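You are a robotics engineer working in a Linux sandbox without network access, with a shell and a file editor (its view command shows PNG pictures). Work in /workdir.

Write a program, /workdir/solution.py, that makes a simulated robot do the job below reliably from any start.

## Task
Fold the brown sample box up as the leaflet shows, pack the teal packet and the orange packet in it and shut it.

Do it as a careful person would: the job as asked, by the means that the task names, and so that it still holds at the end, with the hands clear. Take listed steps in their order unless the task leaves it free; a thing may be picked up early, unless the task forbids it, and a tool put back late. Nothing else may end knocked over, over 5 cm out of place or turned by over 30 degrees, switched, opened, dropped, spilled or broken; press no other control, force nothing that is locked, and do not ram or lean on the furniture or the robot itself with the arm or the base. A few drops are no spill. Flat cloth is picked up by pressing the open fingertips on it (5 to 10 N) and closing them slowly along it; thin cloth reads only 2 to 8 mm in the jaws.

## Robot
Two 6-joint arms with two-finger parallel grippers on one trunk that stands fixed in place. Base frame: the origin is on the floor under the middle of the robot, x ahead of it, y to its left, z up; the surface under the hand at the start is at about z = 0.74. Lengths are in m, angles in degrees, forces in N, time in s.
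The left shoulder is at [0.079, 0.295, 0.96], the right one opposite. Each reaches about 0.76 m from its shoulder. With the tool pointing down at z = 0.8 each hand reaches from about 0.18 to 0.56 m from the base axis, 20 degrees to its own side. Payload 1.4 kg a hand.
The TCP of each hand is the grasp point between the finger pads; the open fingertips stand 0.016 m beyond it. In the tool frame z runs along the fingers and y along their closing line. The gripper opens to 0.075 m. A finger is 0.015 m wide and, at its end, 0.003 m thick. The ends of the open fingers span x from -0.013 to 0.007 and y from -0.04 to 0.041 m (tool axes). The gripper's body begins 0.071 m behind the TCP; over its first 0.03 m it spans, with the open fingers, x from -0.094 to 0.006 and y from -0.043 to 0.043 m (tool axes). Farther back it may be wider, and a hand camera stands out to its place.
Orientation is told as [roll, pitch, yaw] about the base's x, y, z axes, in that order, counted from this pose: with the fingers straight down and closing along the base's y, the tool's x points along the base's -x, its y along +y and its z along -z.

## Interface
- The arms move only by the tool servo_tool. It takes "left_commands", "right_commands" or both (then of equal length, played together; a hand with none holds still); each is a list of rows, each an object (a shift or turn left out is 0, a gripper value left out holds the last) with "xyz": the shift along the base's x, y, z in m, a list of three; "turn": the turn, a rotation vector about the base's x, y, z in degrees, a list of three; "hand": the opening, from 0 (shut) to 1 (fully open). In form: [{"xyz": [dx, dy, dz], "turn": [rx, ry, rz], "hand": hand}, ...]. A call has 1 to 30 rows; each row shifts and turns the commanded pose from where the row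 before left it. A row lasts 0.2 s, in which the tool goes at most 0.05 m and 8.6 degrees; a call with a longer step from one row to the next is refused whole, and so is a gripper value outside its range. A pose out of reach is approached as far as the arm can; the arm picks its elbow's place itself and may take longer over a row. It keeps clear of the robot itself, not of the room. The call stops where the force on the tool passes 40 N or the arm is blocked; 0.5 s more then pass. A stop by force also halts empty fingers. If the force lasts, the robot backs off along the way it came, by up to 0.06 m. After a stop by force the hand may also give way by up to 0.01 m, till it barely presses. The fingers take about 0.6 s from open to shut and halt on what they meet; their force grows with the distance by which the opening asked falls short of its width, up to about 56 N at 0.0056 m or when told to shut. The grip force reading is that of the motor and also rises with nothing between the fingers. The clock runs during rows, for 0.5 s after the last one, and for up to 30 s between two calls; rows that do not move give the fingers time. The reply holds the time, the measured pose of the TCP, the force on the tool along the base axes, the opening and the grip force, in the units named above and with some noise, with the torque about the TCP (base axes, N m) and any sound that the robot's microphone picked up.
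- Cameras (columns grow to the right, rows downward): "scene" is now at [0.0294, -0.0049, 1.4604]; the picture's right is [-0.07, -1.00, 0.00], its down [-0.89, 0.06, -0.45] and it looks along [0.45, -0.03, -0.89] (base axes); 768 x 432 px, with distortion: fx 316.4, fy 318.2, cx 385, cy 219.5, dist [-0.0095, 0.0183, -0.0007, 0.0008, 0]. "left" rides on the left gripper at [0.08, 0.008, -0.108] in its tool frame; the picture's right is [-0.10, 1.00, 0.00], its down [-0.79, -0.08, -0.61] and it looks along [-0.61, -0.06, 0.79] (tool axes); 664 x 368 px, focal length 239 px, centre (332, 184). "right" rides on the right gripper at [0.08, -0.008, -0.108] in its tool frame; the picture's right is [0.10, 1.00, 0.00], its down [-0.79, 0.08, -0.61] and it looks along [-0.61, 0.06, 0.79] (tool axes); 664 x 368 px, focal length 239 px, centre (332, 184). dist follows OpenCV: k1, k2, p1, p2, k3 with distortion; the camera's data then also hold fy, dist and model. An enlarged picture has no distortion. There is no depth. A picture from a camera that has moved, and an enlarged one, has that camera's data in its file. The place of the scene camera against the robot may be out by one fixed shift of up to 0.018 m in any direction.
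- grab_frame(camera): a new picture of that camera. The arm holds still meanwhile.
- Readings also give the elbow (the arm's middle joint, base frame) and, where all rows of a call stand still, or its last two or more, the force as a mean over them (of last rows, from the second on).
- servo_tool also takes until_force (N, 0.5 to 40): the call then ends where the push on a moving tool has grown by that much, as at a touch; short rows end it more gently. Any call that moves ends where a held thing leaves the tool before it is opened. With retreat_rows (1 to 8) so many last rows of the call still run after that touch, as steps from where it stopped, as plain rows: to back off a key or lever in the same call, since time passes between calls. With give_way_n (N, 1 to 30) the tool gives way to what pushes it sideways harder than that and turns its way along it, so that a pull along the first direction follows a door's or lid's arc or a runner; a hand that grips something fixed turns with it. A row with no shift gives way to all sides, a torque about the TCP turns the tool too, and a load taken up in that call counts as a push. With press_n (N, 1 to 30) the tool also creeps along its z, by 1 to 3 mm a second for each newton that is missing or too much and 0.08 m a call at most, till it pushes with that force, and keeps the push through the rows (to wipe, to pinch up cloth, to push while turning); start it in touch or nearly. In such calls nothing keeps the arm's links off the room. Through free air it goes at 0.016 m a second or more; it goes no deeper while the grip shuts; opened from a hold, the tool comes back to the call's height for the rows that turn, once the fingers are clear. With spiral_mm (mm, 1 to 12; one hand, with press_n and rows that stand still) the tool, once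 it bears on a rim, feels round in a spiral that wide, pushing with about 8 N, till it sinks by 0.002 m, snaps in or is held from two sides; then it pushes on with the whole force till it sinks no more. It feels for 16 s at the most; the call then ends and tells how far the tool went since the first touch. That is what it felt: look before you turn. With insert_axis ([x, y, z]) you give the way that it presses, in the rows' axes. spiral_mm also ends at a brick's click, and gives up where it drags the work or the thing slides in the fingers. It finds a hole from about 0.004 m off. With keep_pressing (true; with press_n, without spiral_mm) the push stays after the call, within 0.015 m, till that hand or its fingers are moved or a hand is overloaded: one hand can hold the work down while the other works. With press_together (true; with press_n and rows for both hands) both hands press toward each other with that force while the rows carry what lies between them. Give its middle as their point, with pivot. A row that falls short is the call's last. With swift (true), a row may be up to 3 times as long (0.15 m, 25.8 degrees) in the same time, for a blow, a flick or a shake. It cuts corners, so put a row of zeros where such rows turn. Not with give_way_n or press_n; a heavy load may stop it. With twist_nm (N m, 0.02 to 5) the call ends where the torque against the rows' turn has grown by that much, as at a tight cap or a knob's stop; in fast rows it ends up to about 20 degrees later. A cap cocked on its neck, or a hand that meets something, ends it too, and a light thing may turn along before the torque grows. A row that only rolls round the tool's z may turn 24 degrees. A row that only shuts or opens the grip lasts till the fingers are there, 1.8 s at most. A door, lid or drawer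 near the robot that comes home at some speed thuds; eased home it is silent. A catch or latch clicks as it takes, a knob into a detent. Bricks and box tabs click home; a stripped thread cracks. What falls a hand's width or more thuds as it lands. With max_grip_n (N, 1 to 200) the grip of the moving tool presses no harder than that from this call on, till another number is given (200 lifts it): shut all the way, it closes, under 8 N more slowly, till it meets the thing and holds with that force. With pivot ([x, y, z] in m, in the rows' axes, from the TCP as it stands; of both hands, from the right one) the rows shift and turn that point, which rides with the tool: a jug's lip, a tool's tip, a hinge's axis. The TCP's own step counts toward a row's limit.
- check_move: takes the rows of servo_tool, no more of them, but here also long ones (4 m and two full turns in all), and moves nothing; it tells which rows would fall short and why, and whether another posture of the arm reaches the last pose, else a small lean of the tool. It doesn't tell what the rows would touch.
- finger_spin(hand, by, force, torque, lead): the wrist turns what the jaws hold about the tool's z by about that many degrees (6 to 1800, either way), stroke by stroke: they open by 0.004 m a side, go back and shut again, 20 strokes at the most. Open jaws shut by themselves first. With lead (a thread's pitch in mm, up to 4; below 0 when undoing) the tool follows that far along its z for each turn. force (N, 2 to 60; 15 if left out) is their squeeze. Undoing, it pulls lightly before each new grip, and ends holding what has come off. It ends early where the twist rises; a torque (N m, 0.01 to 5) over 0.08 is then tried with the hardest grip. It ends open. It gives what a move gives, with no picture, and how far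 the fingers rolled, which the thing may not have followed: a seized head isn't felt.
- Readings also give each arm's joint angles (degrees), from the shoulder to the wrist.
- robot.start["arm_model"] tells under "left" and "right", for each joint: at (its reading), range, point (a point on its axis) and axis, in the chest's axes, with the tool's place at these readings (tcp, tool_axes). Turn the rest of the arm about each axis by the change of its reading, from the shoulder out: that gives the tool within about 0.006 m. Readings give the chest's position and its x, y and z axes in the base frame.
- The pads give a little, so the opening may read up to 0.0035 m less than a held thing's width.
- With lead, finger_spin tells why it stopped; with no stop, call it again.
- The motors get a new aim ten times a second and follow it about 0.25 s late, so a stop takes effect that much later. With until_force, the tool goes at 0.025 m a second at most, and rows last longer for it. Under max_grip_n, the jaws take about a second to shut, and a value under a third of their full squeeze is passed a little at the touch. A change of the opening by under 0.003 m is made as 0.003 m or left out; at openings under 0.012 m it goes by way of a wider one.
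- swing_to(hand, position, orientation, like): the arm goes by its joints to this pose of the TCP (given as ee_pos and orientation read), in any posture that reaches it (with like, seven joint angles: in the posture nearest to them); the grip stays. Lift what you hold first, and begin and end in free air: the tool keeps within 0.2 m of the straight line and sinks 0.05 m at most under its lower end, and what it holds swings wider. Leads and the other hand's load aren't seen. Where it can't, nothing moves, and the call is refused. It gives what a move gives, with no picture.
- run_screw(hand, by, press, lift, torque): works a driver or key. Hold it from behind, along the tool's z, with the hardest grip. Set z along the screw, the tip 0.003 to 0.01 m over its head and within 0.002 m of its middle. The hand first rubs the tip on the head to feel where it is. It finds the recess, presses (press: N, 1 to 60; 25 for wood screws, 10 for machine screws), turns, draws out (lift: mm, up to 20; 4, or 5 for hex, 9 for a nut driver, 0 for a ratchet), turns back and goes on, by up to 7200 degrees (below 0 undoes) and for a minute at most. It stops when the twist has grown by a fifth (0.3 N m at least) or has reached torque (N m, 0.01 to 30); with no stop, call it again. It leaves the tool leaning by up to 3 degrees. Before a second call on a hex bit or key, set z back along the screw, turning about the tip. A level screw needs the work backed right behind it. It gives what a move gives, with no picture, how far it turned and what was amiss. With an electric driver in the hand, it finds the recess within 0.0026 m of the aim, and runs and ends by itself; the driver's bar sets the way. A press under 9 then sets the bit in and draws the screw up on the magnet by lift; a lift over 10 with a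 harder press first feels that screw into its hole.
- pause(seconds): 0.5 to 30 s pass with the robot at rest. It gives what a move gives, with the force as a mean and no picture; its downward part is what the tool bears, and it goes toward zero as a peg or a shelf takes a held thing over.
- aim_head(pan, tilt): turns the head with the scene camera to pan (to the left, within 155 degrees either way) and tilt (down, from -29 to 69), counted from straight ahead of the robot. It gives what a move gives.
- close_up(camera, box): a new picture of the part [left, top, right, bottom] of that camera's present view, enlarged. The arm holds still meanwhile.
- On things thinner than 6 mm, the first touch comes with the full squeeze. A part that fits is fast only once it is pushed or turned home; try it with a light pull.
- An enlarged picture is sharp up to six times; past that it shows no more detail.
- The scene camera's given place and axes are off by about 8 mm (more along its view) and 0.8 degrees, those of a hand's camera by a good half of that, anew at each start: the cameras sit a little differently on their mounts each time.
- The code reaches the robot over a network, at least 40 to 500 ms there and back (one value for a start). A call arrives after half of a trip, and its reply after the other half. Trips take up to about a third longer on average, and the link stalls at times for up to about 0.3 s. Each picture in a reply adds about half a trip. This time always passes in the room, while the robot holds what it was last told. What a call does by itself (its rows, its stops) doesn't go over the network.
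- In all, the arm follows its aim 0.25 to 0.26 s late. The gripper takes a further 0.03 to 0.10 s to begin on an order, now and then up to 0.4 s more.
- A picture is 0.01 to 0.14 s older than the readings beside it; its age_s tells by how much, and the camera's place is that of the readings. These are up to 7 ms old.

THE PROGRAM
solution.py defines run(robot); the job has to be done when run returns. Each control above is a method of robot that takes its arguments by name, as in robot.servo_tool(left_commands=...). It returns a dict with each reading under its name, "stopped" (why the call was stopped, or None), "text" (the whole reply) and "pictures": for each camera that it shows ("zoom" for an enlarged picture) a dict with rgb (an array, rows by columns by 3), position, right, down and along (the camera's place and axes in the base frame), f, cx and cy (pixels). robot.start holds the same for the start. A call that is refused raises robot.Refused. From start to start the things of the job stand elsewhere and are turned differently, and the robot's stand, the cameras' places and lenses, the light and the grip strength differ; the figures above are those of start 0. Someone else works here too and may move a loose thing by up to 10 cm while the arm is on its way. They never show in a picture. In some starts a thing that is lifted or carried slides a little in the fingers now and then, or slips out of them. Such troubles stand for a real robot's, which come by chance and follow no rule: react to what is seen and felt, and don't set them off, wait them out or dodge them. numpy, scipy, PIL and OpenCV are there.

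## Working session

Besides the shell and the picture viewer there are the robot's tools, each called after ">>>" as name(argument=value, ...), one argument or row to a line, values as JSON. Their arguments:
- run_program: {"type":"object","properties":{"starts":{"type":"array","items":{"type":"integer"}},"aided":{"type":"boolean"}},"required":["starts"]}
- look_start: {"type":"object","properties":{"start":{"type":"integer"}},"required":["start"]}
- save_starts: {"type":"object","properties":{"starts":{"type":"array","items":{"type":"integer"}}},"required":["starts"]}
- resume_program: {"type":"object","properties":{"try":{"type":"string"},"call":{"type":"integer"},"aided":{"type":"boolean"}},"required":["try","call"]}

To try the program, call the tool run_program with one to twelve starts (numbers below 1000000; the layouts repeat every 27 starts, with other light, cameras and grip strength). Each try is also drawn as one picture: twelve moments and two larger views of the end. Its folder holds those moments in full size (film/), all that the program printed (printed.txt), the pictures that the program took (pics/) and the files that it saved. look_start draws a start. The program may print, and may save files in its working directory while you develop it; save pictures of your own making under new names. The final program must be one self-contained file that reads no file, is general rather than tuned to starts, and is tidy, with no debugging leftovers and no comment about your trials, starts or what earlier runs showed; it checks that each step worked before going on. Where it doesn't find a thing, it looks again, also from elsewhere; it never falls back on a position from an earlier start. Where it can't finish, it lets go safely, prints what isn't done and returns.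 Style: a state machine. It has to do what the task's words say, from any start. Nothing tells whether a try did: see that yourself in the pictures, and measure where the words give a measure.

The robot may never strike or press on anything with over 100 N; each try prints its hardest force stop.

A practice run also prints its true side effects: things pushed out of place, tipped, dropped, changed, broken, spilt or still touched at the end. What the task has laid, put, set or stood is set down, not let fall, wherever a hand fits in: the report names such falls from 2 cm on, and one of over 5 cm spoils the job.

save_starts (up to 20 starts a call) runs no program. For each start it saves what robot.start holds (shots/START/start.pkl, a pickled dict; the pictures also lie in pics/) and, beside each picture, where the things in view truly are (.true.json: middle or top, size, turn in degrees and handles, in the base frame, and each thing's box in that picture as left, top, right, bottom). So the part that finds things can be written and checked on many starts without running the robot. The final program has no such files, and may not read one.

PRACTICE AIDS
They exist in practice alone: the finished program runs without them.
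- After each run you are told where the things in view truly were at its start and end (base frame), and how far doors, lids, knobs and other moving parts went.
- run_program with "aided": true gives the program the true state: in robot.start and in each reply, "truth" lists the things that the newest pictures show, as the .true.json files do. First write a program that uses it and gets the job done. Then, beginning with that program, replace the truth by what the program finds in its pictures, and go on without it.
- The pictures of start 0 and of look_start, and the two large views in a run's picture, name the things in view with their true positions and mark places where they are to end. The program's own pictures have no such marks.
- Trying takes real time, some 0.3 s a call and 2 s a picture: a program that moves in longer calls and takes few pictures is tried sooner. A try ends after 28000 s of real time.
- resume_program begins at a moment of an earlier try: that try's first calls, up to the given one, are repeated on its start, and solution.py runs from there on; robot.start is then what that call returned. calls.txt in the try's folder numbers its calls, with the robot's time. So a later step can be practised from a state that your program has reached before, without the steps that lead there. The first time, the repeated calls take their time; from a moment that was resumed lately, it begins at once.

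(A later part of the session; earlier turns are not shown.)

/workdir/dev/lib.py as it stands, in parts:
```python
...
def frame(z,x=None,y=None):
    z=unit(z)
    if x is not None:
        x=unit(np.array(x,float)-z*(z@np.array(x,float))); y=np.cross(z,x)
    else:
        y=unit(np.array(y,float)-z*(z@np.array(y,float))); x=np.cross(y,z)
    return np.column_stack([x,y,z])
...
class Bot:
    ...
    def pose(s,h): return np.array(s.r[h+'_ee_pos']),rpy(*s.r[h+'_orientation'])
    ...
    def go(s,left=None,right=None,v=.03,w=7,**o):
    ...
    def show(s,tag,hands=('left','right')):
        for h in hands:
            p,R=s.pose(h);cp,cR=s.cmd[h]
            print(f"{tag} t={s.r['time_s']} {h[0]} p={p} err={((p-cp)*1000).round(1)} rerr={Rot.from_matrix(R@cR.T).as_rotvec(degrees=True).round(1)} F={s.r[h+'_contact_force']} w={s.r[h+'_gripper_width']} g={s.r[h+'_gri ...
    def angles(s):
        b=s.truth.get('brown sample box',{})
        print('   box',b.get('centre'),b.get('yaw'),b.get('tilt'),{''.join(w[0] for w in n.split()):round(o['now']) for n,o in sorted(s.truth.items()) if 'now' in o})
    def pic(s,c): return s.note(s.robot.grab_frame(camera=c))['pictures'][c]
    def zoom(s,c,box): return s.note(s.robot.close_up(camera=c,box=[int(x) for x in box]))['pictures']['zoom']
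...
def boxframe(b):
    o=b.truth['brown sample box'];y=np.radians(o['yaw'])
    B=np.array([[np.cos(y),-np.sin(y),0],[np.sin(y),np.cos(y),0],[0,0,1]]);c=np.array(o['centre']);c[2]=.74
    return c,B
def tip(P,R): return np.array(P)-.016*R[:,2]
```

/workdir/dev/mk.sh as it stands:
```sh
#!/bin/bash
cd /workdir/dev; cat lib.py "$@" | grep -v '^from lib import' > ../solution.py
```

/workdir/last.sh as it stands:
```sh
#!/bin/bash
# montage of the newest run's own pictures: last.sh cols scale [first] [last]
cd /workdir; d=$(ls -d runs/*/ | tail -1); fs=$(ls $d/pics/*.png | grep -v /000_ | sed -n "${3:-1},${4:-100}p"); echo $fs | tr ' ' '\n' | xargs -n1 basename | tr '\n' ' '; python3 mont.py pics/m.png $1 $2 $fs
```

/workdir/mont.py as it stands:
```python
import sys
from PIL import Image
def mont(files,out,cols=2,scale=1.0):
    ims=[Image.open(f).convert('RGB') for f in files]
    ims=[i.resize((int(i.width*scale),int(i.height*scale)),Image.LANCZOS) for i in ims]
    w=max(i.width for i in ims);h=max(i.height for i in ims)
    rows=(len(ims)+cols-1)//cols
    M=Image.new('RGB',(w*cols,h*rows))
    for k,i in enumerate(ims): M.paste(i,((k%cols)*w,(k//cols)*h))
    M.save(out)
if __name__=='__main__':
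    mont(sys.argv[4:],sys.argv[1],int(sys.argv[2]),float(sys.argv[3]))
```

View /workdir/pics/m.png

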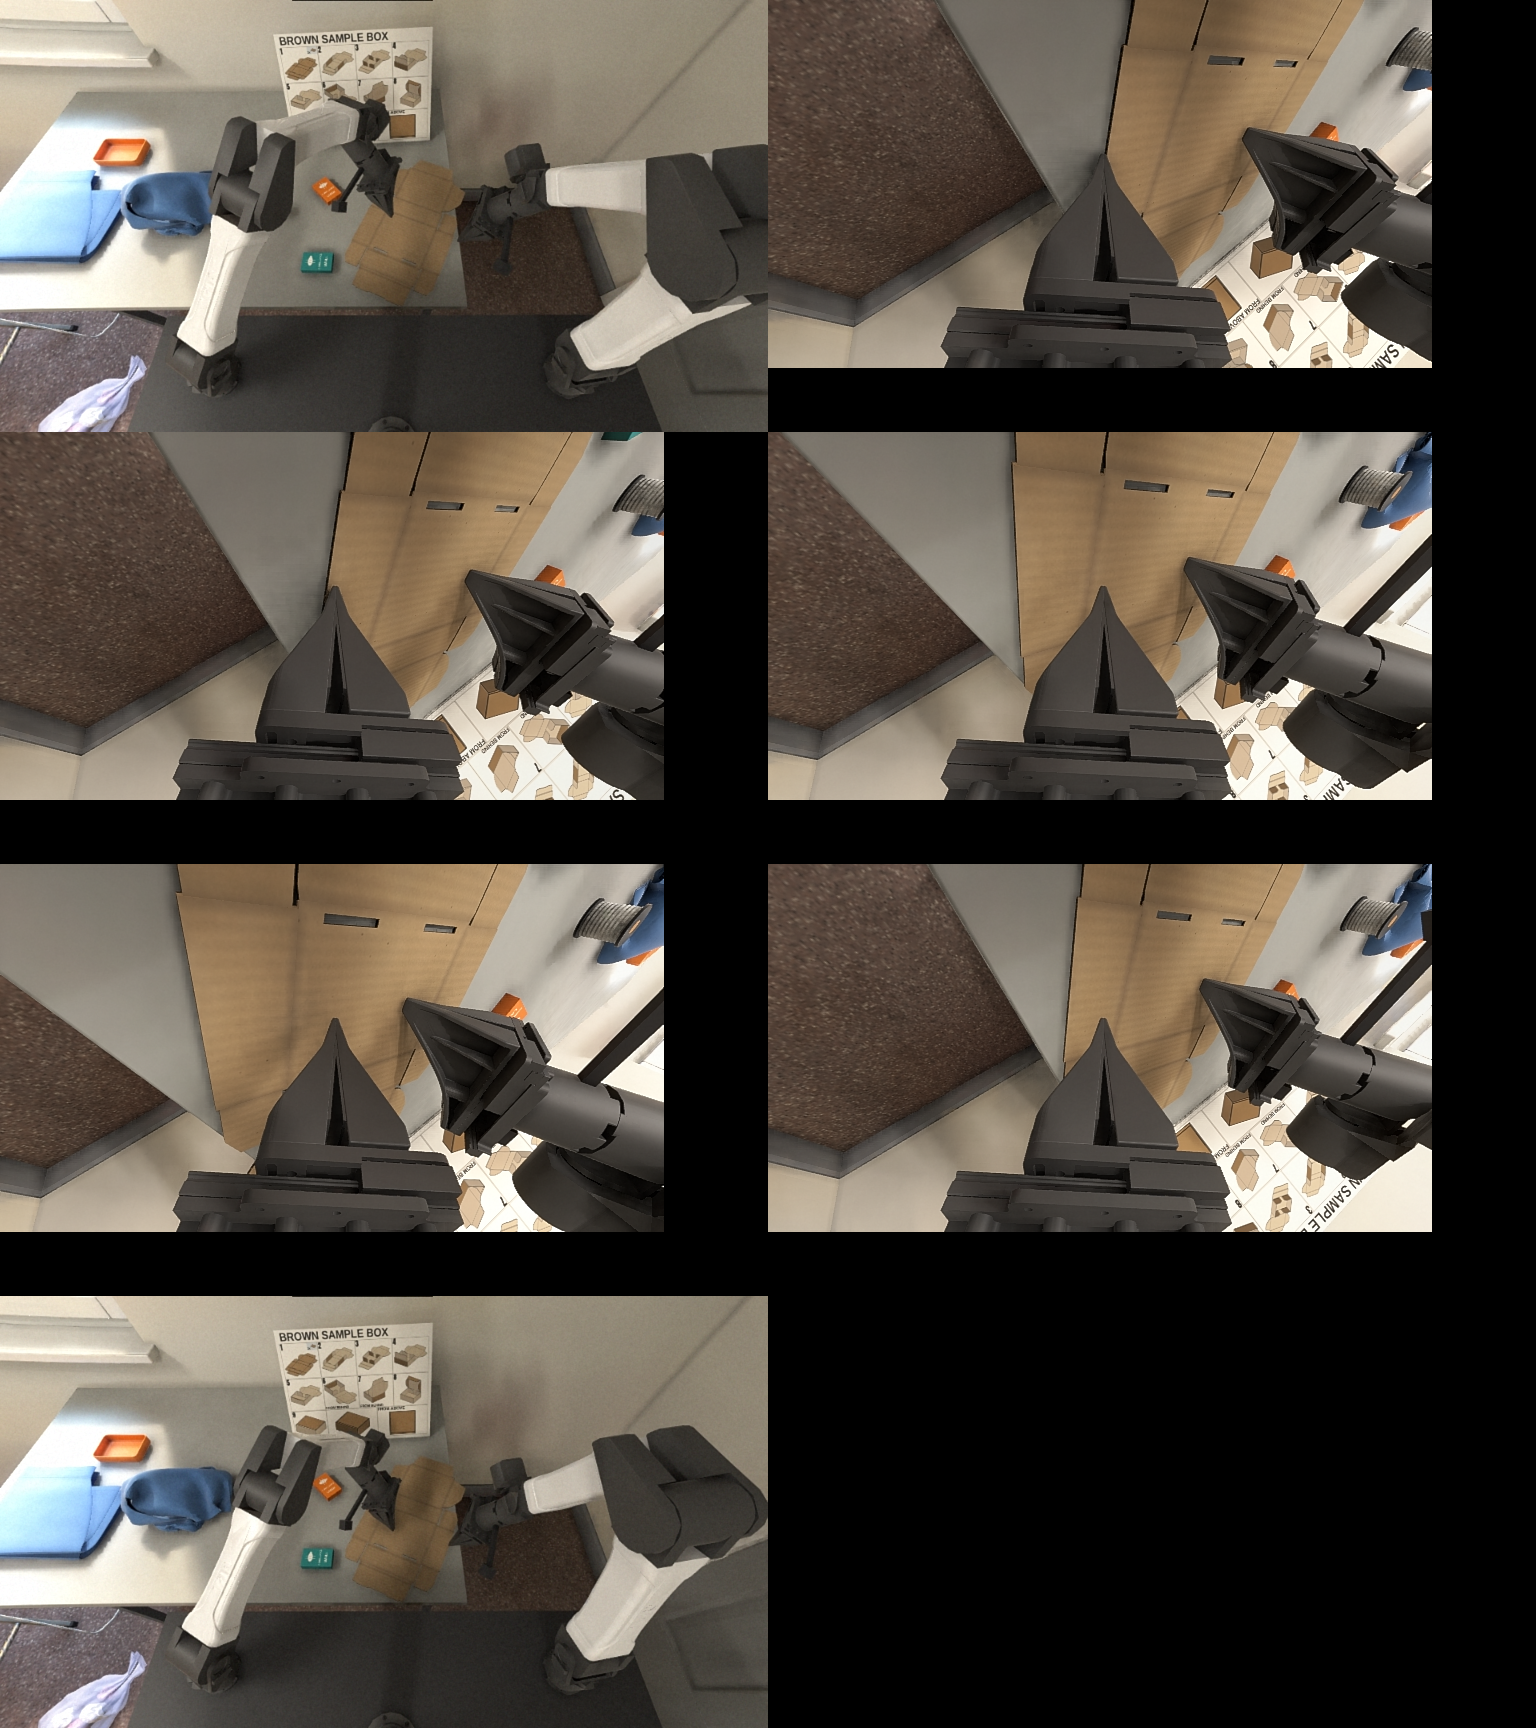

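```bash
cd /workdir/dev; cat > e2.py <<'E'
from lib import *
def run(robot):
    b=Bot(robot)
    robot.aim_head(pan=0,tilt=60)
    c,B=boxframe(b)
    W=lambda x,y,z:c+B@np.array([x,y,z])/1000
    Rl=B@frame([np.sin(.6),0,-np.cos(.6)],x=[0,-1,0])
    L=lambda x,y,z:(tip(W(x,y,z),Rl),Rl,0.)
    b.go(left=[L(-50,0,100)]); b.pic('scene')
    b.go(left=[L(-50,0,-25)],v=.02)
    for tilt in (8,25,45):
        a=np.radians(tilt);g=.8
        Rr=B@frame([-np.sin(a),0,-np.cos(a)],x=[0,-1,0])
        off=np.array([0,-g*.0375,.016])
        Rt=lambda x,y,z:(W(x,y,z)-Rr@off,Rr,g)
        def s(tag):
            p,R=b.pose('right'); print(tilt,tag,(B.T@(p+R@off-c)*1000).round(1),b.r['right_contact_force'],b.truth['brown sample box']['centre'],b.truth['right side']['now'],b.truth['right front ear']['now'])
        b.go(right=[Rt(130,0,60)]);b.go(right=[Rt(130,0,-5)],v=.02);s('down')
        for x,z in [(115,-3),(105,-3),(105,8),(105,14),(105,20),(100,25),(130,30)]:
            b.go(right=[Rt(x,0,z)],v=.005); s((x,z))
            if (x,z) in[(105,-3),(105,20)]: b.zoom('right',[200,120,310,181])
        if b.truth['right side']['now']>5: break
E
./mk.sh e2.py
```

```text
(no output)
```

>>> run_program(
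  starts=[0],
  aided=true,
)

```text
start 0: the program ran to its end; ended at 50 s after 37 calls; force stops 0; side effects: sample box is still touched; picture: runs/007_start0/film.png
truly, at the start (base frame, m): brown sample box middle [0.386, -0.034, 0.741], turned -114.0 degrees; teal packet middle [0.317, 0.179, 0.749], turned -1.0 degrees; brown sample box inside top [0.388, -0.035, 0.743], turned -114.0 degrees; orange packet middle [0.532, 0.175, 0.749], turned -48.0 degrees; brown sample box right side middle [0.348, -0.122, 0.741], turned to -0.0 degrees (shut 90.0, open 0.0); brown sample box right front ear middle [0.268, -0.086, 0.741], turned to -0.0 degrees (shut 90.0, open 0.0); spool of white cord middle [0.45, 0.31, 0.763], turned 180.0 degrees; brown sample box front wall middle [0.308, 0.0, 0.741], turned to -0.0 degrees (shut 90.0, open 0.0); brown sample box wall top middle [0.283, 0.011, 0.741], turned to -0.0 degrees (shut 90.0, open 0.0); brown sample box right back ear middle [0.426, -0.156, 0.741], turned to 0.0 degrees (shut 90.0, open 0.0); brown sample box inner wall middle [0.258, 0.022, 0.741], turned to 0.0 degrees (shut 90.0, open 0.0); brown sample box left front ear middle [0.345, 0.088, 0.741], turned to -0.0 degrees (shut 90.0, open 0.0); brown sample box back wall middle [0.465, -0.069, 0.741], turned to -0.0 degrees (shut 90.0, open 0.0); brown sample box left side middle [0.425, 0.053, 0.741], turned to -0.0 degrees (shut 90.0, open 0.0); brown sample box left back ear middle [0.503, 0.019, 0.741], turned to 0.0 degrees (shut 90.0, open 0.0); brown sample box right lid wing middle [0.507, -0.18, 0.741], turned to 0.0 degrees (shut 90.0, open 0.0)
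truly, at the end (base frame, m): brown sample box middle [0.392, -0.03, 0.741], turned -115.0 degrees; teal packet middle [0.317, 0.179, 0.749], turned -1.0 degrees; brown sample box inside top [0.393, -0.031, 0.743], turned -115.0 degrees; orange packet middle [0.532, 0.175, 0.749], turned -48.0 degrees; brown sample box left side middle [0.432, 0.057, 0.742], turned to 0.0 degrees (shut 90.0, open 0.0); brown sample box right side middle [0.351, -0.116, 0.742], turned to 0.3 degrees (shut 90.0, open 0.0); brown sample box left back ear middle [0.509, 0.02, 0.742], turned to 0.0 degrees (shut 90.0, open 0.0); brown sample box left front ear middle [0.353, 0.094, 0.742], turned to 0.0 degrees (shut 90.0, open 0.0); brown sample box right back ear middle [0.428, -0.152, 0.742], turned to 0.0 degrees (shut 90.0, open 0.0); brown sample box back wall middle [0.469, -0.066, 0.741], turned to 0.0 degrees (shut 90.0, open 0.0); brown sample box front wall middle [0.314, 0.007, 0.742], turned to 0.0 degrees (shut 90.0, open 0.0); brown sample box right front ear middle [0.272, -0.079, 0.742], turned to -0.0 degrees (shut 90.0, open 0.0); brown sample box wall top middle [0.289, 0.018, 0.742], turned to 0.0 degrees (shut 90.0, open 0.0); brown sample box inner wall middle [0.265, 0.03, 0.742], turned to -0.0 degrees (shut 90.0, open 0.0); brown sample box left lid wing middle [0.58, -0.025, 0.742], turned to 0.0 degrees (shut 90.0, open 0.0); brown sample box right lid wing middle [0.508, -0.178, 0.742], turned to -0.0 degrees (shut 90.0, open 0.0)
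truly, parts that move: brown sample box right side turns from 90 (shut) to 0 (open) degrees: -0 at the start, -0 to 0.8 on the way, 0.3 at the end; brown sample box right front ear turns from 90 (shut) to 0 (open) degrees: -0 at the start, -0 to -0 on the way, -0 at the end; brown sample box front wall turns from 90 (shut) to 0 (open) degrees: -0 at the start, -0 to -0 on the way, 0 at the end; brown sample box wall top turns from 90 (shut) to 0 (open) degrees: -0 at the start, -0 to -0 on the way, 0 at the end; brown sample box right back ear turns from 90 (shut) to 0 (open) degrees: 0 at the start, 0 to 0 on the way, 0 at the end; brown sample box inner wall turns from 90 (shut) to 0 (open) degrees: 0 at the start, 0 to 0 on the way, -0 at the end; brown sample box left front ear turns from 90 (shut) to 0 (open) degrees: -0 at the start, -0 to -0 on the way, 0 at the end; brown sample box back wall turns from 90 (shut) to 0 (open) degrees: -0 at the start, -0 to -0 on the way, 0 at the end
8 down [129.4   2.1   0.3] [0.1, 1.7, 6.6] [0.387, -0.037, 0.741] -0.0 -0.0
8 (115, -3) [126.7  -0.    0.2] [-4.6, -4.6, 4.6] [0.387, -0.037, 0.741] -0.0 -0.0
8 (105, -3) [118.4  -0.8   0.1] [-6.0, -4.0, 3.4] [0.387, -0.037, 0.741] -0.0 -0.0
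8 (105, 8) [114.7  -0.4   2.4] [-0.5, -2.0, -2.5] [0.387, -0.037, 0.741] 0.7 -0.0
8 (105, 14) [114.1  -1.1   6.7] [2.8, 0.4, -5.3] [0.387, -0.037, 0.741] 0.8 -0.0
8 (105, 20) [112.6  -0.3  12.6] [-0.5, 0.3, -3.2] [0.387, -0.037, 0.741] 0.8 -0.0
8 (100, 25) [105.9   1.5  18. ] [0.0, -1.5, -2.1] [0.387, -0.037, 0.741] 0.8 -0.0
8 (130, 30) [132.9  -0.9  26.8] [5.3, 3.9, -1.4] [0.387, -0.037, 0.741] 0.8 -0.0
25 down [129.2   1.9   3.9] [-1.9, 0.4, 6.5] [0.387, -0.037, 0.741] 0.8 -0.0
25 (115, -3) [126.9   0.4   3.6] [-6.2, -7.8, 8.7] [0.387, -0.038, 0.741] 0.8 -0.0
25 (105, -3) [125.8  -0.2   3. ] [-8.3, -10.3, 12.7] [0.387, -0.038, 0.741] 0.8 -0.0
25 (105, 8) [116.   -2.4   5.4] [-5.4, -2.7, 2.3] [0.387, -0.038, 0.741] 0.8 -0.0
25 (105, 14) [116.2  -2.4   6.2] [0.4, -0.9, -4.2] [0.387, -0.038, 0.741] 0.8 -0.0
25 (105, 20) [113.9  -2.4  11.1] [-1.6, -1.7, -3.8] [0.387, -0.038, 0.741] 0.8 -0.0
25 (100, 25) [106.4  -0.6  16.8] [-0.6, -1.1, -3.1] [0.387, -0.038, 0.741] 0.8 -0.0
25 (130, 30) [128.    2.8  26.5] [3.1, 1.8, -3.2] [0.387, -0.038, 0.741] 0.8 -0.0
45 down [128.1   3.2   6.4] [-0.9, -6.7, 12.8] [0.387, -0.038, 0.741] 0.8 -0.0
45 (115, -3) [121.3   3.9   6.8] [-6.0, -11.8, 14.5] [0.387, -0.038, 0.741] 0.8 -0.0
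45 (105, -3) [111.6  -1.9   7.1] [-7.9, -8.9, 13.3] [0.391, -0.03, 0.741] 0.4 -0.0
45 (105, 8) [110.6  -4.9   8.1] [-2.1, -5.3, 2.8] [0.392, -0.03, 0.741] 0.4 -0.0
45 (105, 14) [110.9  -6.5   8.7] [-1.6, -1.3, -3.6] [0.392, -0.03, 0.741] 0.4 -0.0
45 (105, 20) [108.5  -3.7  15.3] [0.5, -0.6, -4.8] [0.392, -0.03, 0.741] 0.3 -0.0
45 (100, 25) [102.8  -2.1  19.9] [-1.3, -0.3, -4.1] [0.392, -0.03, 0.741] 0.3 -0.0
45 (130, 30) [128.2   4.5  26.3] [5.1, 2.7, -5.7] [0.392, -0.03, 0.741] 0.3 -0.0
```

```bash
cd /workdir; ./last.sh 2 .7 2
```

```text
010_zoom.png 015_zoom.png 024_zoom.png 028_zoom.png 037_zoom.png 042_zoom.png 
```

View /workdir/pics/m.png

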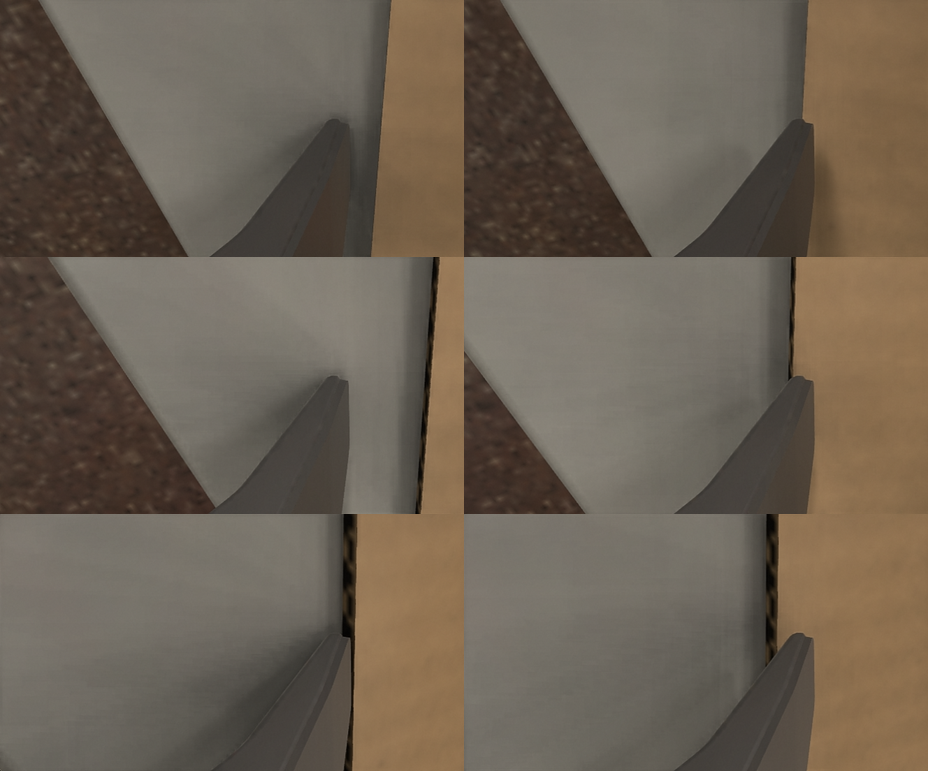

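```bash
cd /workdir/dev; cat > e2.py <<'E'
from lib import *
def run(robot):
    b=Bot(robot)
    robot.aim_head(pan=0,tilt=60)
    c,B=boxframe(b)
    W=lambda x,y,z:c+B@np.array([x,y,z])/1000
    Rl=B@frame([np.sin(.4),0,-np.cos(.4)],x=[0,-1,0])
    L=lambda x,y,z:(tip(W(x,y,z),Rl),Rl,0.)
    b.go(left=[L(-50,0,100)]); b.pic('scene')
    b.go(left=[L(-50,0,-5)],v=.02);b.go(left=[L(-45,0,-50)],v=.02);b.show('hold',['left'])
    for tilt in (10,3,20):
        a=np.radians(tilt);g=.8
        Rr=B@frame([-np.sin(a),0,-np.cos(a)],x=[0,-1,0])
        off=np.array([0,-g*.0375,.016])
        Rt=lambda x,y,z:(W(x,y,z)-Rr@off,Rr,g)
        def s(tag):
            p,R=b.pose('right'); print(tilt,tag,(B.T@(p+R@off-c)*1000).round(1),b.r['right_contact_force'],b.truth['brown sample box']['centre'],b.truth['right side']['now'],b.truth['right front ear']['now'])
        b.go(right=[Rt(130,0,60)]);b.go(right=[Rt(130,0,-5)],v=.02);s('down')
        for x,z in [(105,-3),(92,-3),(92,4),(92,8),(92,12),(92,16),(92,20),(92,25),(130,30)]:
            b.go(right=[Rt(x,0,z)],v=.005); s((x,z))
            if (x,z) in[(92,-3),(92,20)]: b.zoom('right',[200,120,310,181])
        if b.truth['right side']['now']>5: break
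    a=np.radians(40);g=0.
    Rr=B@frame([-np.sin(a),0,-np.cos(a)],x=[0,-1,0]);off=np.array([0,0,.016])
    b.go(right=[Rt(140,0,30)]);b.go(right=[Rt(140,0,5)])
    for x,z in [(110,5),(95,20),(130,30),(95,20),(80,30),(120,40),(80,30),(68,35),(110,50),(68,35),(50,30),(110,50),(50,30),(35,25),(110,50)]:
        b.go(right=[Rt(x,0,z)],v=.01); s((x,z))
        if (x,z) in[(35,25)]: b.pic('right')
E
./mk.sh e2.py
```

```text
(no output)
```

>>> run_program(
  starts=[0],
  aided=true,
)

```text
start 0: the program ran to its end; ended at 86 s after 62 calls; force stops 0; side effects: sample box is still touched; picture: runs/008_start0/film.png
truly, at the start (base frame, m): brown sample box middle [0.386, -0.034, 0.741], turned -114.0 degrees; teal packet middle [0.317, 0.179, 0.749], turned -1.0 degrees; brown sample box inside top [0.388, -0.035, 0.743], turned -114.0 degrees; orange packet middle [0.532, 0.175, 0.749], turned -48.0 degrees; brown sample box right side middle [0.348, -0.122, 0.741], turned to -0.0 degrees (shut 90.0, open 0.0); brown sample box right front ear middle [0.268, -0.086, 0.741], turned to -0.0 degrees (shut 90.0, open 0.0); spool of white cord middle [0.45, 0.31, 0.763], turned 180.0 degrees; brown sample box front wall middle [0.308, 0.0, 0.741], turned to -0.0 degrees (shut 90.0, open 0.0); brown sample box wall top middle [0.283, 0.011, 0.741], turned to -0.0 degrees (shut 90.0, open 0.0); brown sample box right back ear middle [0.426, -0.156, 0.741], turned to 0.0 degrees (shut 90.0, open 0.0); brown sample box inner wall middle [0.258, 0.022, 0.741], turned to 0.0 degrees (shut 90.0, open 0.0); brown sample box left front ear middle [0.345, 0.088, 0.741], turned to -0.0 degrees (shut 90.0, open 0.0); brown sample box back wall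 middle [0.465, -0.069, 0.741], turned to -0.0 degrees (shut 90.0, open 0.0); brown sample box left side middle [0.425, 0.053, 0.741], turned to -0.0 degrees (shut 90.0, open 0.0); brown sample box left back ear middle [0.503, 0.019, 0.741], turned to 0.0 degrees (shut 90.0, open 0.0); brown sample box right lid wing middle [0.507, -0.18, 0.741], turned to 0.0 degrees (shut 90.0, open 0.0)
truly, at the end (base frame, m): brown sample box middle [0.385, -0.038, 0.741], turned -115.0 degrees; teal packet middle [0.317, 0.179, 0.749], turned -1.0 degrees; brown sample box inside top [0.387, -0.038, 0.743], turned -115.0 degrees; orange packet middle [0.532, 0.175, 0.749], turned -48.0 degrees; brown sample box left side middle [0.426, 0.049, 0.741], turned to 0.0 degrees (shut 90.0, open 0.0); brown sample box right side middle [0.345, -0.124, 0.742], turned to 0.7 degrees (shut 90.0, open 0.0); brown sample box left back ear middle [0.503, 0.013, 0.742], turned to 0.0 degrees (shut 90.0, open 0.0); brown sample box right back ear middle [0.422, -0.16, 0.742], turned to 0.0 degrees (shut 90.0, open 0.0); brown sample box left front ear middle [0.347, 0.086, 0.742], turned to -0.0 degrees (shut 90.0, open 0.0); brown sample box right front ear middle [0.266, -0.087, 0.742], turned to -0.0 degrees (shut 90.0, open 0.0); brown sample box back wall middle [0.463, -0.074, 0.741], turned to 0.0 degrees (shut 90.0, open 0.0); brown sample box front wall middle [0.308, -0.002, 0.742], turned to -0.0 degrees (shut 90.0, open 0.0); brown sample box wall top middle [0.283, 0.01, 0.742], turned to -0.0 degrees (shut 90.0, open 0.0); brown sample box inner wall middle [0.258, 0.021, 0.742], turned to -0.0 degrees (shut 90.0, open 0.0); brown sample box left lid wing middle [0.574, -0.032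, 0.742], turned to 0.0 degrees (shut 90.0, open 0.0); brown sample box right lid wing middle [0.503, -0.186, 0.742], turned to -0.0 degrees (shut 90.0, open 0.0)
truly, parts that move: brown sample box right side turns from 90 (shut) to 0 (open) degrees: -0 at the start, -0 to 2.3 on the way, 0.7 at the end; brown sample box right front ear turns from 90 (shut) to 0 (open) degrees: -0 at the start, -0 to -0 on the way, -0 at the end; brown sample box front wall turns from 90 (shut) to 0 (open) degrees: -0 at the start, -0 to -0 on the way, -0 at the end; brown sample box wall top turns from 90 (shut) to 0 (open) degrees: -0 at the start, -0 to -0 on the way, -0 at the end; brown sample box right back ear turns from 90 (shut) to 0 (open) degrees: 0 at the start, 0 to 0 on the way, 0 at the end; brown sample box inner wall turns from 90 (shut) to 0 (open) degrees: 0 at the start, 0 to 0 on the way, -0 at the end; brown sample box left front ear turns from 90 (shut) to 0 (open) degrees: -0 at the start, -0 to -0 on the way, -0 at the end; brown sample box back wall turns from 90 (shut) to 0 (open) degrees: -0 at the start, -0 to -0 on the way, 0 at the end
(92, 8) [97.8  0.1  4.5] [-0.9, -1.2, -0.5] [0.386, -0.036, 0.741] 0.9 -0.0
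3 (92, 12) [96.9  0.7  5.4] [-2.1, -1.5, -1.6] [0.386, -0.036, 0.741] 0.9 -0.0
3 (92, 16) [97.6  0.2  7.4] [-0.6, -1.6, -3.1] [0.386, -0.036, 0.741] 0.9 -0.0
3 (92, 20) [97.7  0.2 10.6] [-0.8, -0.1, -2.4] [0.386, -0.036, 0.741] 0.9 -0.0
3 (92, 25) [98.  -0.2 16.9] [2.4, 1.3, -4.4] [0.386, -0.036, 0.741] 0.9 -0.0
3 (130, 30) [132.3  -0.2  25.1] [4.2, 2.6, -1.0] [0.386, -0.036, 0.741] 0.9 -0.0
20 down [125.7   5.1   2.3] [-3.1, -1.6, 11.5] [0.386, -0.036, 0.741] 0.9 -0.0
20 (105, -3) [122.8   2.9   1.9] [-6.7, -8.6, 9.8] [0.386, -0.036, 0.741] 0.9 -0.0
20 (92, -3) [114.8   1.5   1.9] [-6.9, -8.2, 8.5] [0.386, -0.036, 0.741] 0.9 -0.0
20 (92, 4) [114.2   1.8   2.8] [-4.1, -5.0, 2.5] [0.386, -0.036, 0.741] 0.9 -0.0
20 (92, 8) [114.    1.8   3. ] [-3.9, -5.8, 1.6] [0.386, -0.036, 0.741] 0.9 -0.0
20 (92, 12) [114.    1.7   3.3] [-3.6, -4.7, 0.3] [0.386, -0.036, 0.741] 0.9 -0.0
20 (92, 16) [113.9   1.5   4.3] [-2.0, -4.3, -2.4] [0.386, -0.036, 0.741] 1.7 -0.0
20 (92, 20) [113.9   1.3   5.4] [-1.1, -3.4, -4.8] [0.386, -0.036, 0.741] 2.3 -0.0
20 (92, 25) [105.2  -4.   14.2] [-1.6, -1.6, -3.9] [0.386, -0.036, 0.741] 1.1 -0.0
20 (130, 30) [130.2  -0.8  24.5] [7.3, 3.9, -3.1] [0.386, -0.037, 0.741] 1.1 -0.0
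20 (110, 5) [120.9  -3.3   5.8] [-7.6, -10.9, 8.5] [0.386, -0.037, 0.741] 0.8 -0.0
20 (95, 20) [119.2  -3.2   6.6] [-4.1, -10.9, 2.7] [0.386, -0.037, 0.741] 0.6 -0.0
20 (130, 30) [128.1   0.9  25. ] [3.4, 1.6, -3.1] [0.386, -0.037, 0.741] 0.7 -0.0
20 (95, 20) [96.2 -2.4 20.5] [-4.2, -2.0, 4.1] [0.386, -0.037, 0.741] 0.7 -0.0
20 (80, 30) [80.5 -2.8 26.2] [-0.5, -1.3, -2.9] [0.386, -0.037, 0.741] 0.7 -0.0
20 (120, 40) [116.5   2.9  36.8] [2.9, 1.4, -3.5] [0.386, -0.037, 0.741] 0.7 -0.0
20 (80, 30) [80.7 -1.7 31.1] [-4.0, -2.8, 3.4] [0.386, -0.037, 0.741] 0.7 -0.0
20 (68, 35) [68.4 -2.3 34.6] [-3.5, -2.1, 1.8] [0.386, -0.037, 0.741] 0.7 -0.0
20 (110, 50) [106.4   2.8  46.1] [4.6, 2.3, -5.2] [0.386, -0.037, 0.741] 0.7 -0.0
20 (68, 35) [67.1 -3.8 35.2] [-3.8, -1.5, 3.1] [0.386, -0.037, 0.741] 0.7 -0.0
20 (50, 30) [49.8 -2.8 31.4] [-3.2, -2.7, 2.3] [0.386, -0.037, 0.741] 0.7 -0.0
20 (110, 50) [105.5   3.6  46.6] [2.9, 1.9, -3.5] [0.386, -0.037, 0.741] 0.7 -0.0
20 (50, 30) [51.6 -1.9 29.9] [-3.1, -2.0, 2.5] [0.386, -0.038, 0.741] 0.7 -0.0
20 (35, 25) [36.5 -3.5 25.1] [-5.9, -2.6, 4.8] [0.386, -0.038, 0.741] 0.7 -0.0
20 (110, 50) [108.1   2.8  44. ] [3.8, -0.2, -1.0] [0.385, -0.038, 0.741] 0.7 -0.0
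```

```bash
cd /workdir; head -12 runs/008_start0/printed.txt; ./last.sh 2 .7 2
```

```text
hold t=7.6 l p=[0.4111 0.0158 0.7563] err=[ 4.3  3.  51.6] rerr=[-0.9  1.1  0.9] F=[-7.4, 8.4, 18.4] w=0.0 g=43.5
10 down [129.2   3.9   0.6] [0.6, 0.3, 8.3] [0.386, -0.035, 0.741] -0.0 -0.0
10 (105, -3) [122.1   1.5   0.2] [-5.3, -5.0, 4.9] [0.386, -0.035, 0.741] -0.0 -0.0
10 (92, -3) [111.8  -1.    0.1] [-5.3, -6.6, 4.9] [0.386, -0.035, 0.741] -0.0 -0.0
10 (92, 4) [111.8  -0.8   0.8] [-3.2, -5.9, -0.1] [0.386, -0.035, 0.741] 0.0 -0.0
10 (92, 8) [111.9  -0.8   1.3] [-1.6, -4.8, -2.4] [0.386, -0.035, 0.741] 0.1 -0.0
10 (92, 12) [111.9  -0.7   1.9] [0.3, -3.7, -2.9] [0.386, -0.035, 0.741] 0.6 -0.0
10 (92, 16) [112.3  -1.2   4.8] [-0.6, -3.0, -3.8] [0.386, -0.035, 0.741] 1.4 -0.0
10 (92, 20) [102.6  -1.5  12.8] [0.0, -1.6, -2.5] [0.386, -0.035, 0.741] 1.1 -0.0
10 (92, 25) [99.4  0.3 18.3] [-0.4, -0.1, -3.3] [0.386, -0.035, 0.741] 1.1 -0.0
10 (130, 30) [133.   -0.4  26.6] [5.6, 3.3, -1.6] [0.386, -0.035, 0.741] 1.1 -0.0
3 down [125.7   1.9  -0.2] [2.2, -0.4, 3.5] [0.386, -0.035, 0.741] 1.1 -0.0
012_zoom.png 019_zoom.png 028_zoom.png 035_zoom.png 044_zoom.png 051_zoom.png 075_right.png 
```

View /workdir/pics/m.png

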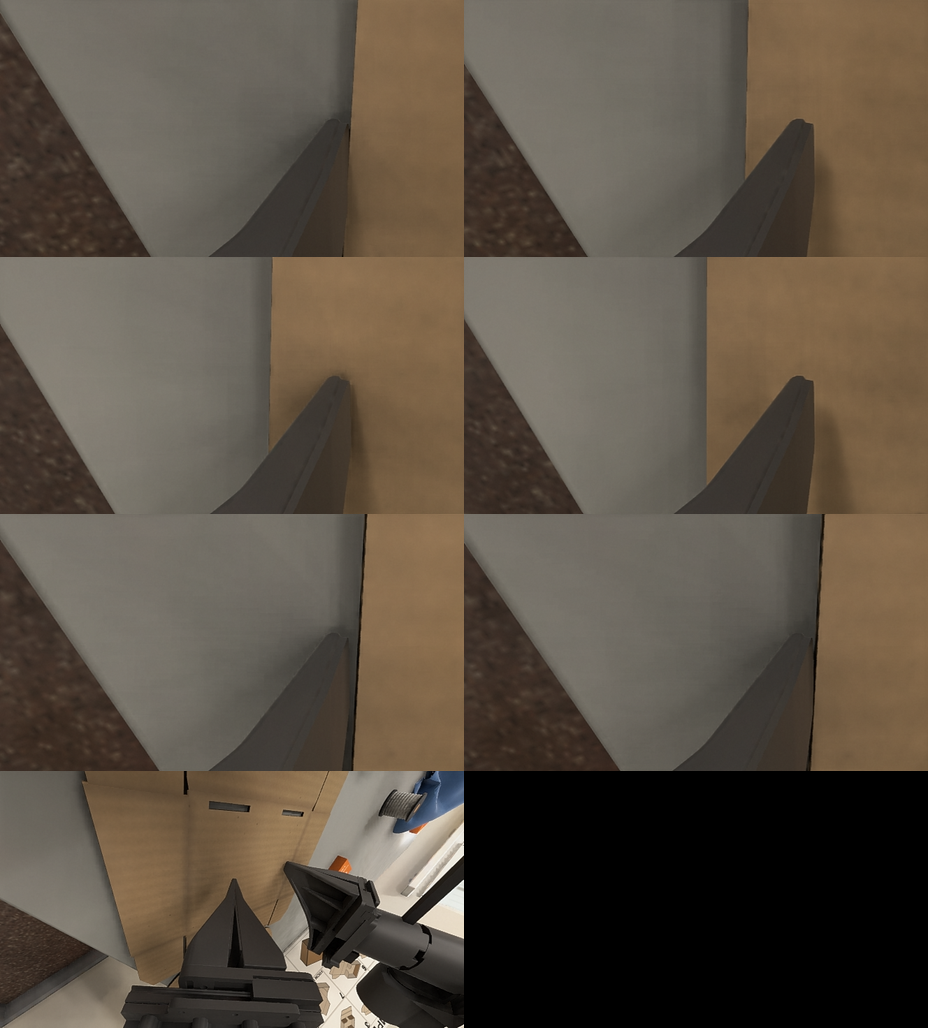

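```bash
cd /workdir/dev; python3 - <<'E'
import json,numpy as np
c=json.load(open('/workdir/runs/002_start0/pics/003_scene.json'))
def g(u,v,z=.74):
    d=np.array(c['along'])+np.array(c['right'])*(u-c['cx'])/c['f']+np.array(c['down'])*(v-c['cy'])/c['fy'];p=np.array(c['position'])
    return (p+d*(z-p[2])/d[2]).round(3)
for p in [(477,417),(435,187),(298,239),(430,234),(314,362),(327,283)]: print(p,g(*p))
E
cat > e2.py <<'E'
from lib import *
def run(robot):
    b=Bot(robot)
    robot.aim_head(pan=0,tilt=60)
    c,B=boxframe(b)
    W=lambda x,y,z:c+B@np.array([x,y,z])/1000
    Rl=B@frame([np.sin(.6),0,-np.cos(.6)],x=[0,-1,0])
    L=lambda x,y,z:(tip(W(x,y,z),Rl),Rl,0.)
    b.go(left=[L(-50,0,100)],right=[([.3,-.3,.9],None)]); b.pic('scene')
    b.go(left=[L(-50,0,-10)],v=.02);b.go(left=[L(30,0,-10)],v=.01);b.show('drag',['left']);b.angles()
    c,B=boxframe(b)
    p=b.pose('left')[0]
    b.go(left=[(p+[0,0,-.025],None)]);b.show('hold',['left'])
    b.pic('scene')
    a=np.radians(60);g=0.
    Rr=B@frame([-np.sin(a),0,-np.cos(a)],x=[0,-1,0]);off=np.array([0,0,.016])
    Rt=lambda x,y,z:(W(x,y,z)-Rr@off,Rr,g)
    def s(tag):
        p,R=b.pose('right'); print(tag,(B.T@(p+R@off-c)*1000).round(1),b.r['right_contact_force'],b.truth['brown sample box']['centre'],b.truth['right side']['now'],b.truth['right front ear']['now'])
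    b.go(right=[Rt(170,0,60)]);b.go(right=[Rt(160,0,-30)]);b.go(right=[Rt(105,0,-30)],v=.01);b.pic('right')
    for x,z in [(105,-10),(105,0),(105,10),(100,20),(135,10),(100,20),(85,30),(130,30),(85,30),(68,35),(120,40),(68,35),(50,30),(110,50),(50,30),(35,25),(110,50)]:
        b.go(right=[Rt(x,0,z)],v=.01); s((x,z))
        if (x,z) in[(35,25)]: b.pic('right')
    b.pic('scene')
E
./mk.sh e2.py
```

```text
(477, 417) [ 0.23 -0.19  0.74]
(435, 187) [ 0.972 -0.186  0.74 ]
(298, 239) [0.716 0.274 0.74 ]
(430, 234) [ 0.737 -0.144  0.74 ]
(314, 362) [0.34  0.164 0.74 ]
(327, 283) [0.553 0.162 0.74 ]
```

>>> run_program(
  starts=[0],
  aided=true,
)

```text
start 0: the program ran to its end; ended at 46 s after 30 calls; force stops 0; side effects: sample box is still touched; picture: runs/009_start0/film.png
truly, at the start (base frame, m): brown sample box middle [0.386, -0.034, 0.741], turned -114.0 degrees; teal packet middle [0.317, 0.179, 0.749], turned -1.0 degrees; brown sample box inside top [0.388, -0.035, 0.743], turned -114.0 degrees; orange packet middle [0.532, 0.175, 0.749], turned -48.0 degrees; brown sample box right side middle [0.348, -0.122, 0.741], turned to -0.0 degrees (shut 90.0, open 0.0); brown sample box right front ear middle [0.268, -0.086, 0.741], turned to -0.0 degrees (shut 90.0, open 0.0); spool of white cord middle [0.45, 0.31, 0.763], turned 180.0 degrees; brown sample box front wall middle [0.308, 0.0, 0.741], turned to -0.0 degrees (shut 90.0, open 0.0); brown sample box wall top middle [0.283, 0.011, 0.741], turned to -0.0 degrees (shut 90.0, open 0.0); brown sample box right back ear middle [0.426, -0.156, 0.741], turned to 0.0 degrees (shut 90.0, open 0.0); brown sample box inner wall middle [0.258, 0.022, 0.741], turned to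 0.0 degrees (shut 90.0, open 0.0); brown sample box left front ear middle [0.345, 0.088, 0.741], turned to -0.0 degrees (shut 90.0, open 0.0); brown sample box back wall middle [0.465, -0.069, 0.741], turned to -0.0 degrees (shut 90.0, open 0.0); brown sample box left side middle [0.425, 0.053, 0.741], turned to -0.0 degrees (shut 90.0, open 0.0); brown sample box left back ear middle [0.503, 0.019, 0.741], turned to 0.0 degrees (shut 90.0, open 0.0); brown sample box right lid wing middle [0.507, -0.18, 0.741], turned to 0.0 degrees (shut 90.0, open 0.0)
truly, at the end (base frame, m): brown sample box middle [0.372, -0.075, 0.741], turned -113.0 degrees; teal packet middle [0.317, 0.179, 0.749], turned -1.0 degrees; brown sample box inside top [0.374, -0.076, 0.743], turned -113.0 degrees; orange packet middle [0.532, 0.175, 0.749], turned -48.0 degrees; brown sample box right side middle [0.335, -0.163, 0.742], turned to 1.0 degrees (shut 90.0, open 0.0); brown sample box left side middle [0.41, 0.013, 0.742], turned to 0.0 degrees (shut 90.0, open 0.0); brown sample box back wall middle [0.451, -0.109, 0.741], turned to 0.0 degrees (shut 90.0, open 0.0); brown sample box right back ear middle [0.413, -0.196, 0.742], turned to 0.0 degrees (shut 90.0, open 0.0); brown sample box front wall middle [0.294, -0.041, 0.742], turned to 0.0 degrees (shut 90.0, open 0.0); brown sample box left back ear middle [0.488, -0.021, 0.742], turned to 0.0 degrees (shut 90.0, open 0.0); brown sample box right front ear middle [0.254, -0.128, 0.742], turned to 0.0 degrees (shut 90.0, open 0.0); brown sample box left front ear middle [0.33, 0.047, 0.742], turned to 0.0 degrees (shut 90.0, open 0.0); brown sample box wall top middle [0.268, -0.03, 0.742], turned to -0.0 degrees (shut 90.0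, open 0.0); brown sample box inner wall middle [0.244, -0.02, 0.742], turned to -0.0 degrees (shut 90.0, open 0.0); brown sample box lid middle [0.525, -0.141, 0.741], turned to -0.0 degrees (shut 90.0, open 0.0); brown sample box right lid wing middle [0.494, -0.22, 0.742], turned to 0.0 degrees (shut 90.0, open 0.0)
truly, parts that move: brown sample box right side turns from 90 (shut) to 0 (open) degrees: -0 at the start, -0 to 1 on the way, 1 at the end; brown sample box right front ear turns from 90 (shut) to 0 (open) degrees: -0 at the start, -0 to -0 on the way, 0 at the end; brown sample box front wall turns from 90 (shut) to 0 (open) degrees: -0 at the start, -0 to -0 on the way, 0 at the end; brown sample box wall top turns from 90 (shut) to 0 (open) degrees: -0 at the start, -0 to -0 on the way, -0 at the end; brown sample box right back ear turns from 90 (shut) to 0 (open) degrees: 0 at the start, 0 to 0 on the way, 0 at the end; brown sample box inner wall turns from 90 (shut) to 0 (open) degrees: 0 at the start, 0 to 0 on the way, -0 at the end; brown sample box left front ear turns from 90 (shut) to 0 (open) degrees: -0 at the start, -0 to -0 on the way, 0 at the end; brown sample box back wall turns from 90 (shut) to 0 (open) degrees: -0 at the start, -0 to -0 on the way, 0 at the end
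drag t=8.6 l p=[ 0.3825 -0.0517  0.7588] err=[ 5.   1.5 15.6] rerr=[-1.5 -0.6  0.4] F=[-6.8, 8.2, 6.6] w=0.0 g=42.7
   box [0.373, -0.072, 0.741] -111.0 0 {'bw': 0, 'fw': 0, 'iw': 0, 'lbe': 0, 'lfe': 0, 'llw': 0, 'ls': 0, 'l': 0, 'rbe': 0, 'rfe': 0, 'rlw': 0, 'rs': 0, 'wt': 0}
hold t=9.6 l p=[ 0.3842 -0.0543  0.758 ] err=[ 1.7 -2.6 24.2] rerr=[-2.2 -0.   0.4] F=[-7.5, 5.1, 8.0] w=0.0 g=43.3
(105, -10) [112.2   5.8 -27.1] [1.1, -1.6, -11.2] [0.374, -0.075, 0.741] 0.0 0.0
(105, 0) [114.7   5.9 -24.2] [3.0, -1.0, -12.5] [0.374, -0.075, 0.741] 0.0 0.0
(105, 10) [117.9   6.5 -20.4] [1.9, 0.3, -18.1] [0.374, -0.075, 0.741] 0.0 0.0
(100, 20) [117.1   7.2  -9.7] [3.0, -7.1, -12.9] [0.374, -0.075, 0.741] 0.0 0.0
(135, 10) [136.3  -4.8   6.7] [-2.2, 2.3, -2.2] [0.372, -0.075, 0.741] 1.0 0.0
(100, 20) [100.3  -0.3  20.5] [1.6, -2.3, -3.3] [0.372, -0.075, 0.741] 1.0 0.0
(85, 30) [85.6 -0.9 29.4] [2.8, -1.7, -2.9] [0.372, -0.075, 0.741] 1.0 0.0
(130, 30) [130.2  -4.   24.9] [0.7, 2.5, -3.9] [0.372, -0.075, 0.741] 1.0 0.0
(85, 30) [84.7  0.4 33.5] [0.3, -1.0, 1.4] [0.372, -0.075, 0.741] 1.0 0.0
(68, 35) [68.6 -2.2 35.9] [-0.1, -2.2, -1.4] [0.372, -0.075, 0.741] 1.0 0.0
(120, 40) [121.6  -3.1  34.3] [0.8, 1.9, -5.8] [0.372, -0.075, 0.741] 1.0 0.0
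(68, 35) [69.2 -2.5 37.9] [-2.7, -0.6, 4.0] [0.372, -0.075, 0.741] 1.0 0.0
(50, 30) [51.1 -1.9 33.3] [-1.8, -1.3, 4.3] [0.372, -0.075, 0.741] 1.0 0.0
(110, 50) [109.4   0.5  46.3] [3.5, 0.8, -4.2] [0.372, -0.075, 0.741] 1.0 0.0
(50, 30) [54.7 -1.9 33.7] [-3.2, -2.2, 4.5] [0.372, -0.075, 0.741] 1.0 0.0
(35, 25) [38.8 -3.2 29.9] [-1.9, -1.0, 4.0] [0.372, -0.075, 0.741] 1.0 0.0
(110, 50) [110.1   0.4  45.2] [2.5, 0.7, -5.1] [0.372, -0.075, 0.741] 1.0 0.0
```

```bash
cd /workdir; ./last.sh 2 .8 2
```

```text
008_scene.png 013_right.png 034_right.png 037_scene.png 
```

View /workdir/pics/m.png

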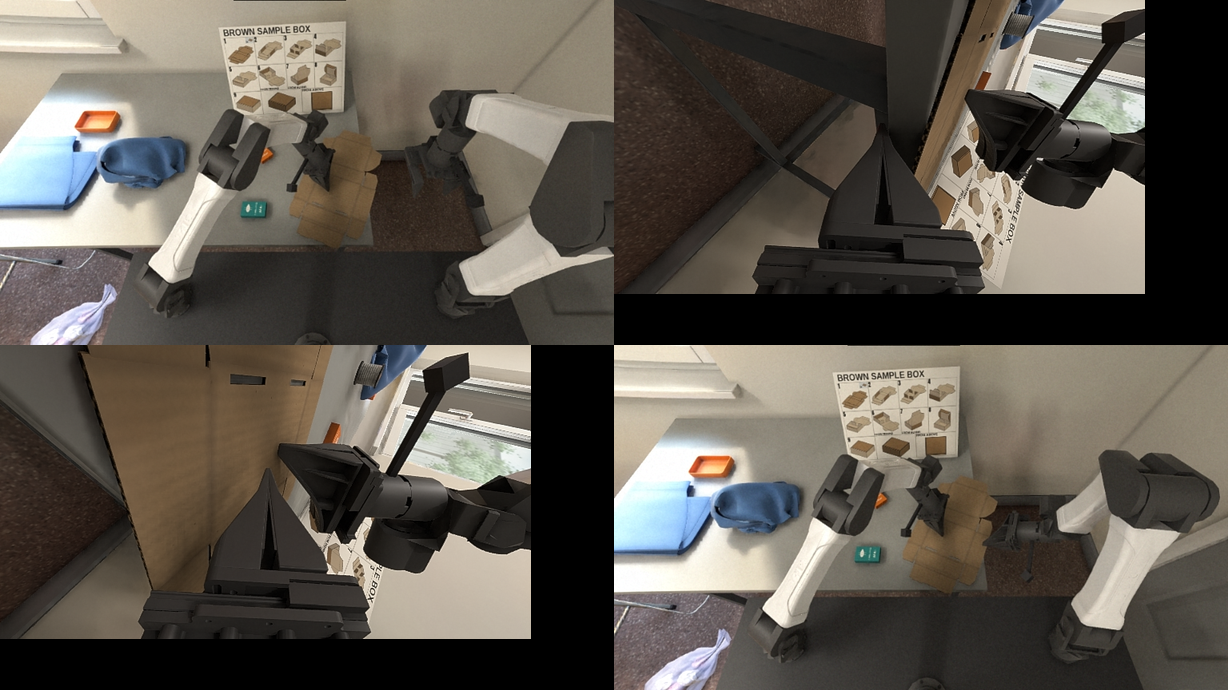

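```bash
cd /workdir/dev; python3 - <<'E'
s=open('e2.py').read()
s=s.replace("b.go(left=[L(-50,0,-10)],v=.02);b.go(left=[L(30,0,-10)],v=.01);b.show('drag',['left']);b.angles()",
"""b.go(left=[L(-50,0,-15)],v=.02)
    for x in (-50,-30,-10,10,30,50,70,80):
        b.go(left=[L(x,15,-15)],v=.01);p,R=b.pose('left');print((B.T@(p+R[:,2]*.016-c)*1000).round(1),(B.T@(b.truth['brown sample box']['centre']-c)*1000).round(),b.truth['brown sample box']['yaw'],B.T@b.r['left_contact_force'])
        if b.truth['brown sample box']['centre'][1]<-.11:break""")
open('e2.py','w').write(s)
E
./mk.sh e2.py
```

```text
(no output)
```

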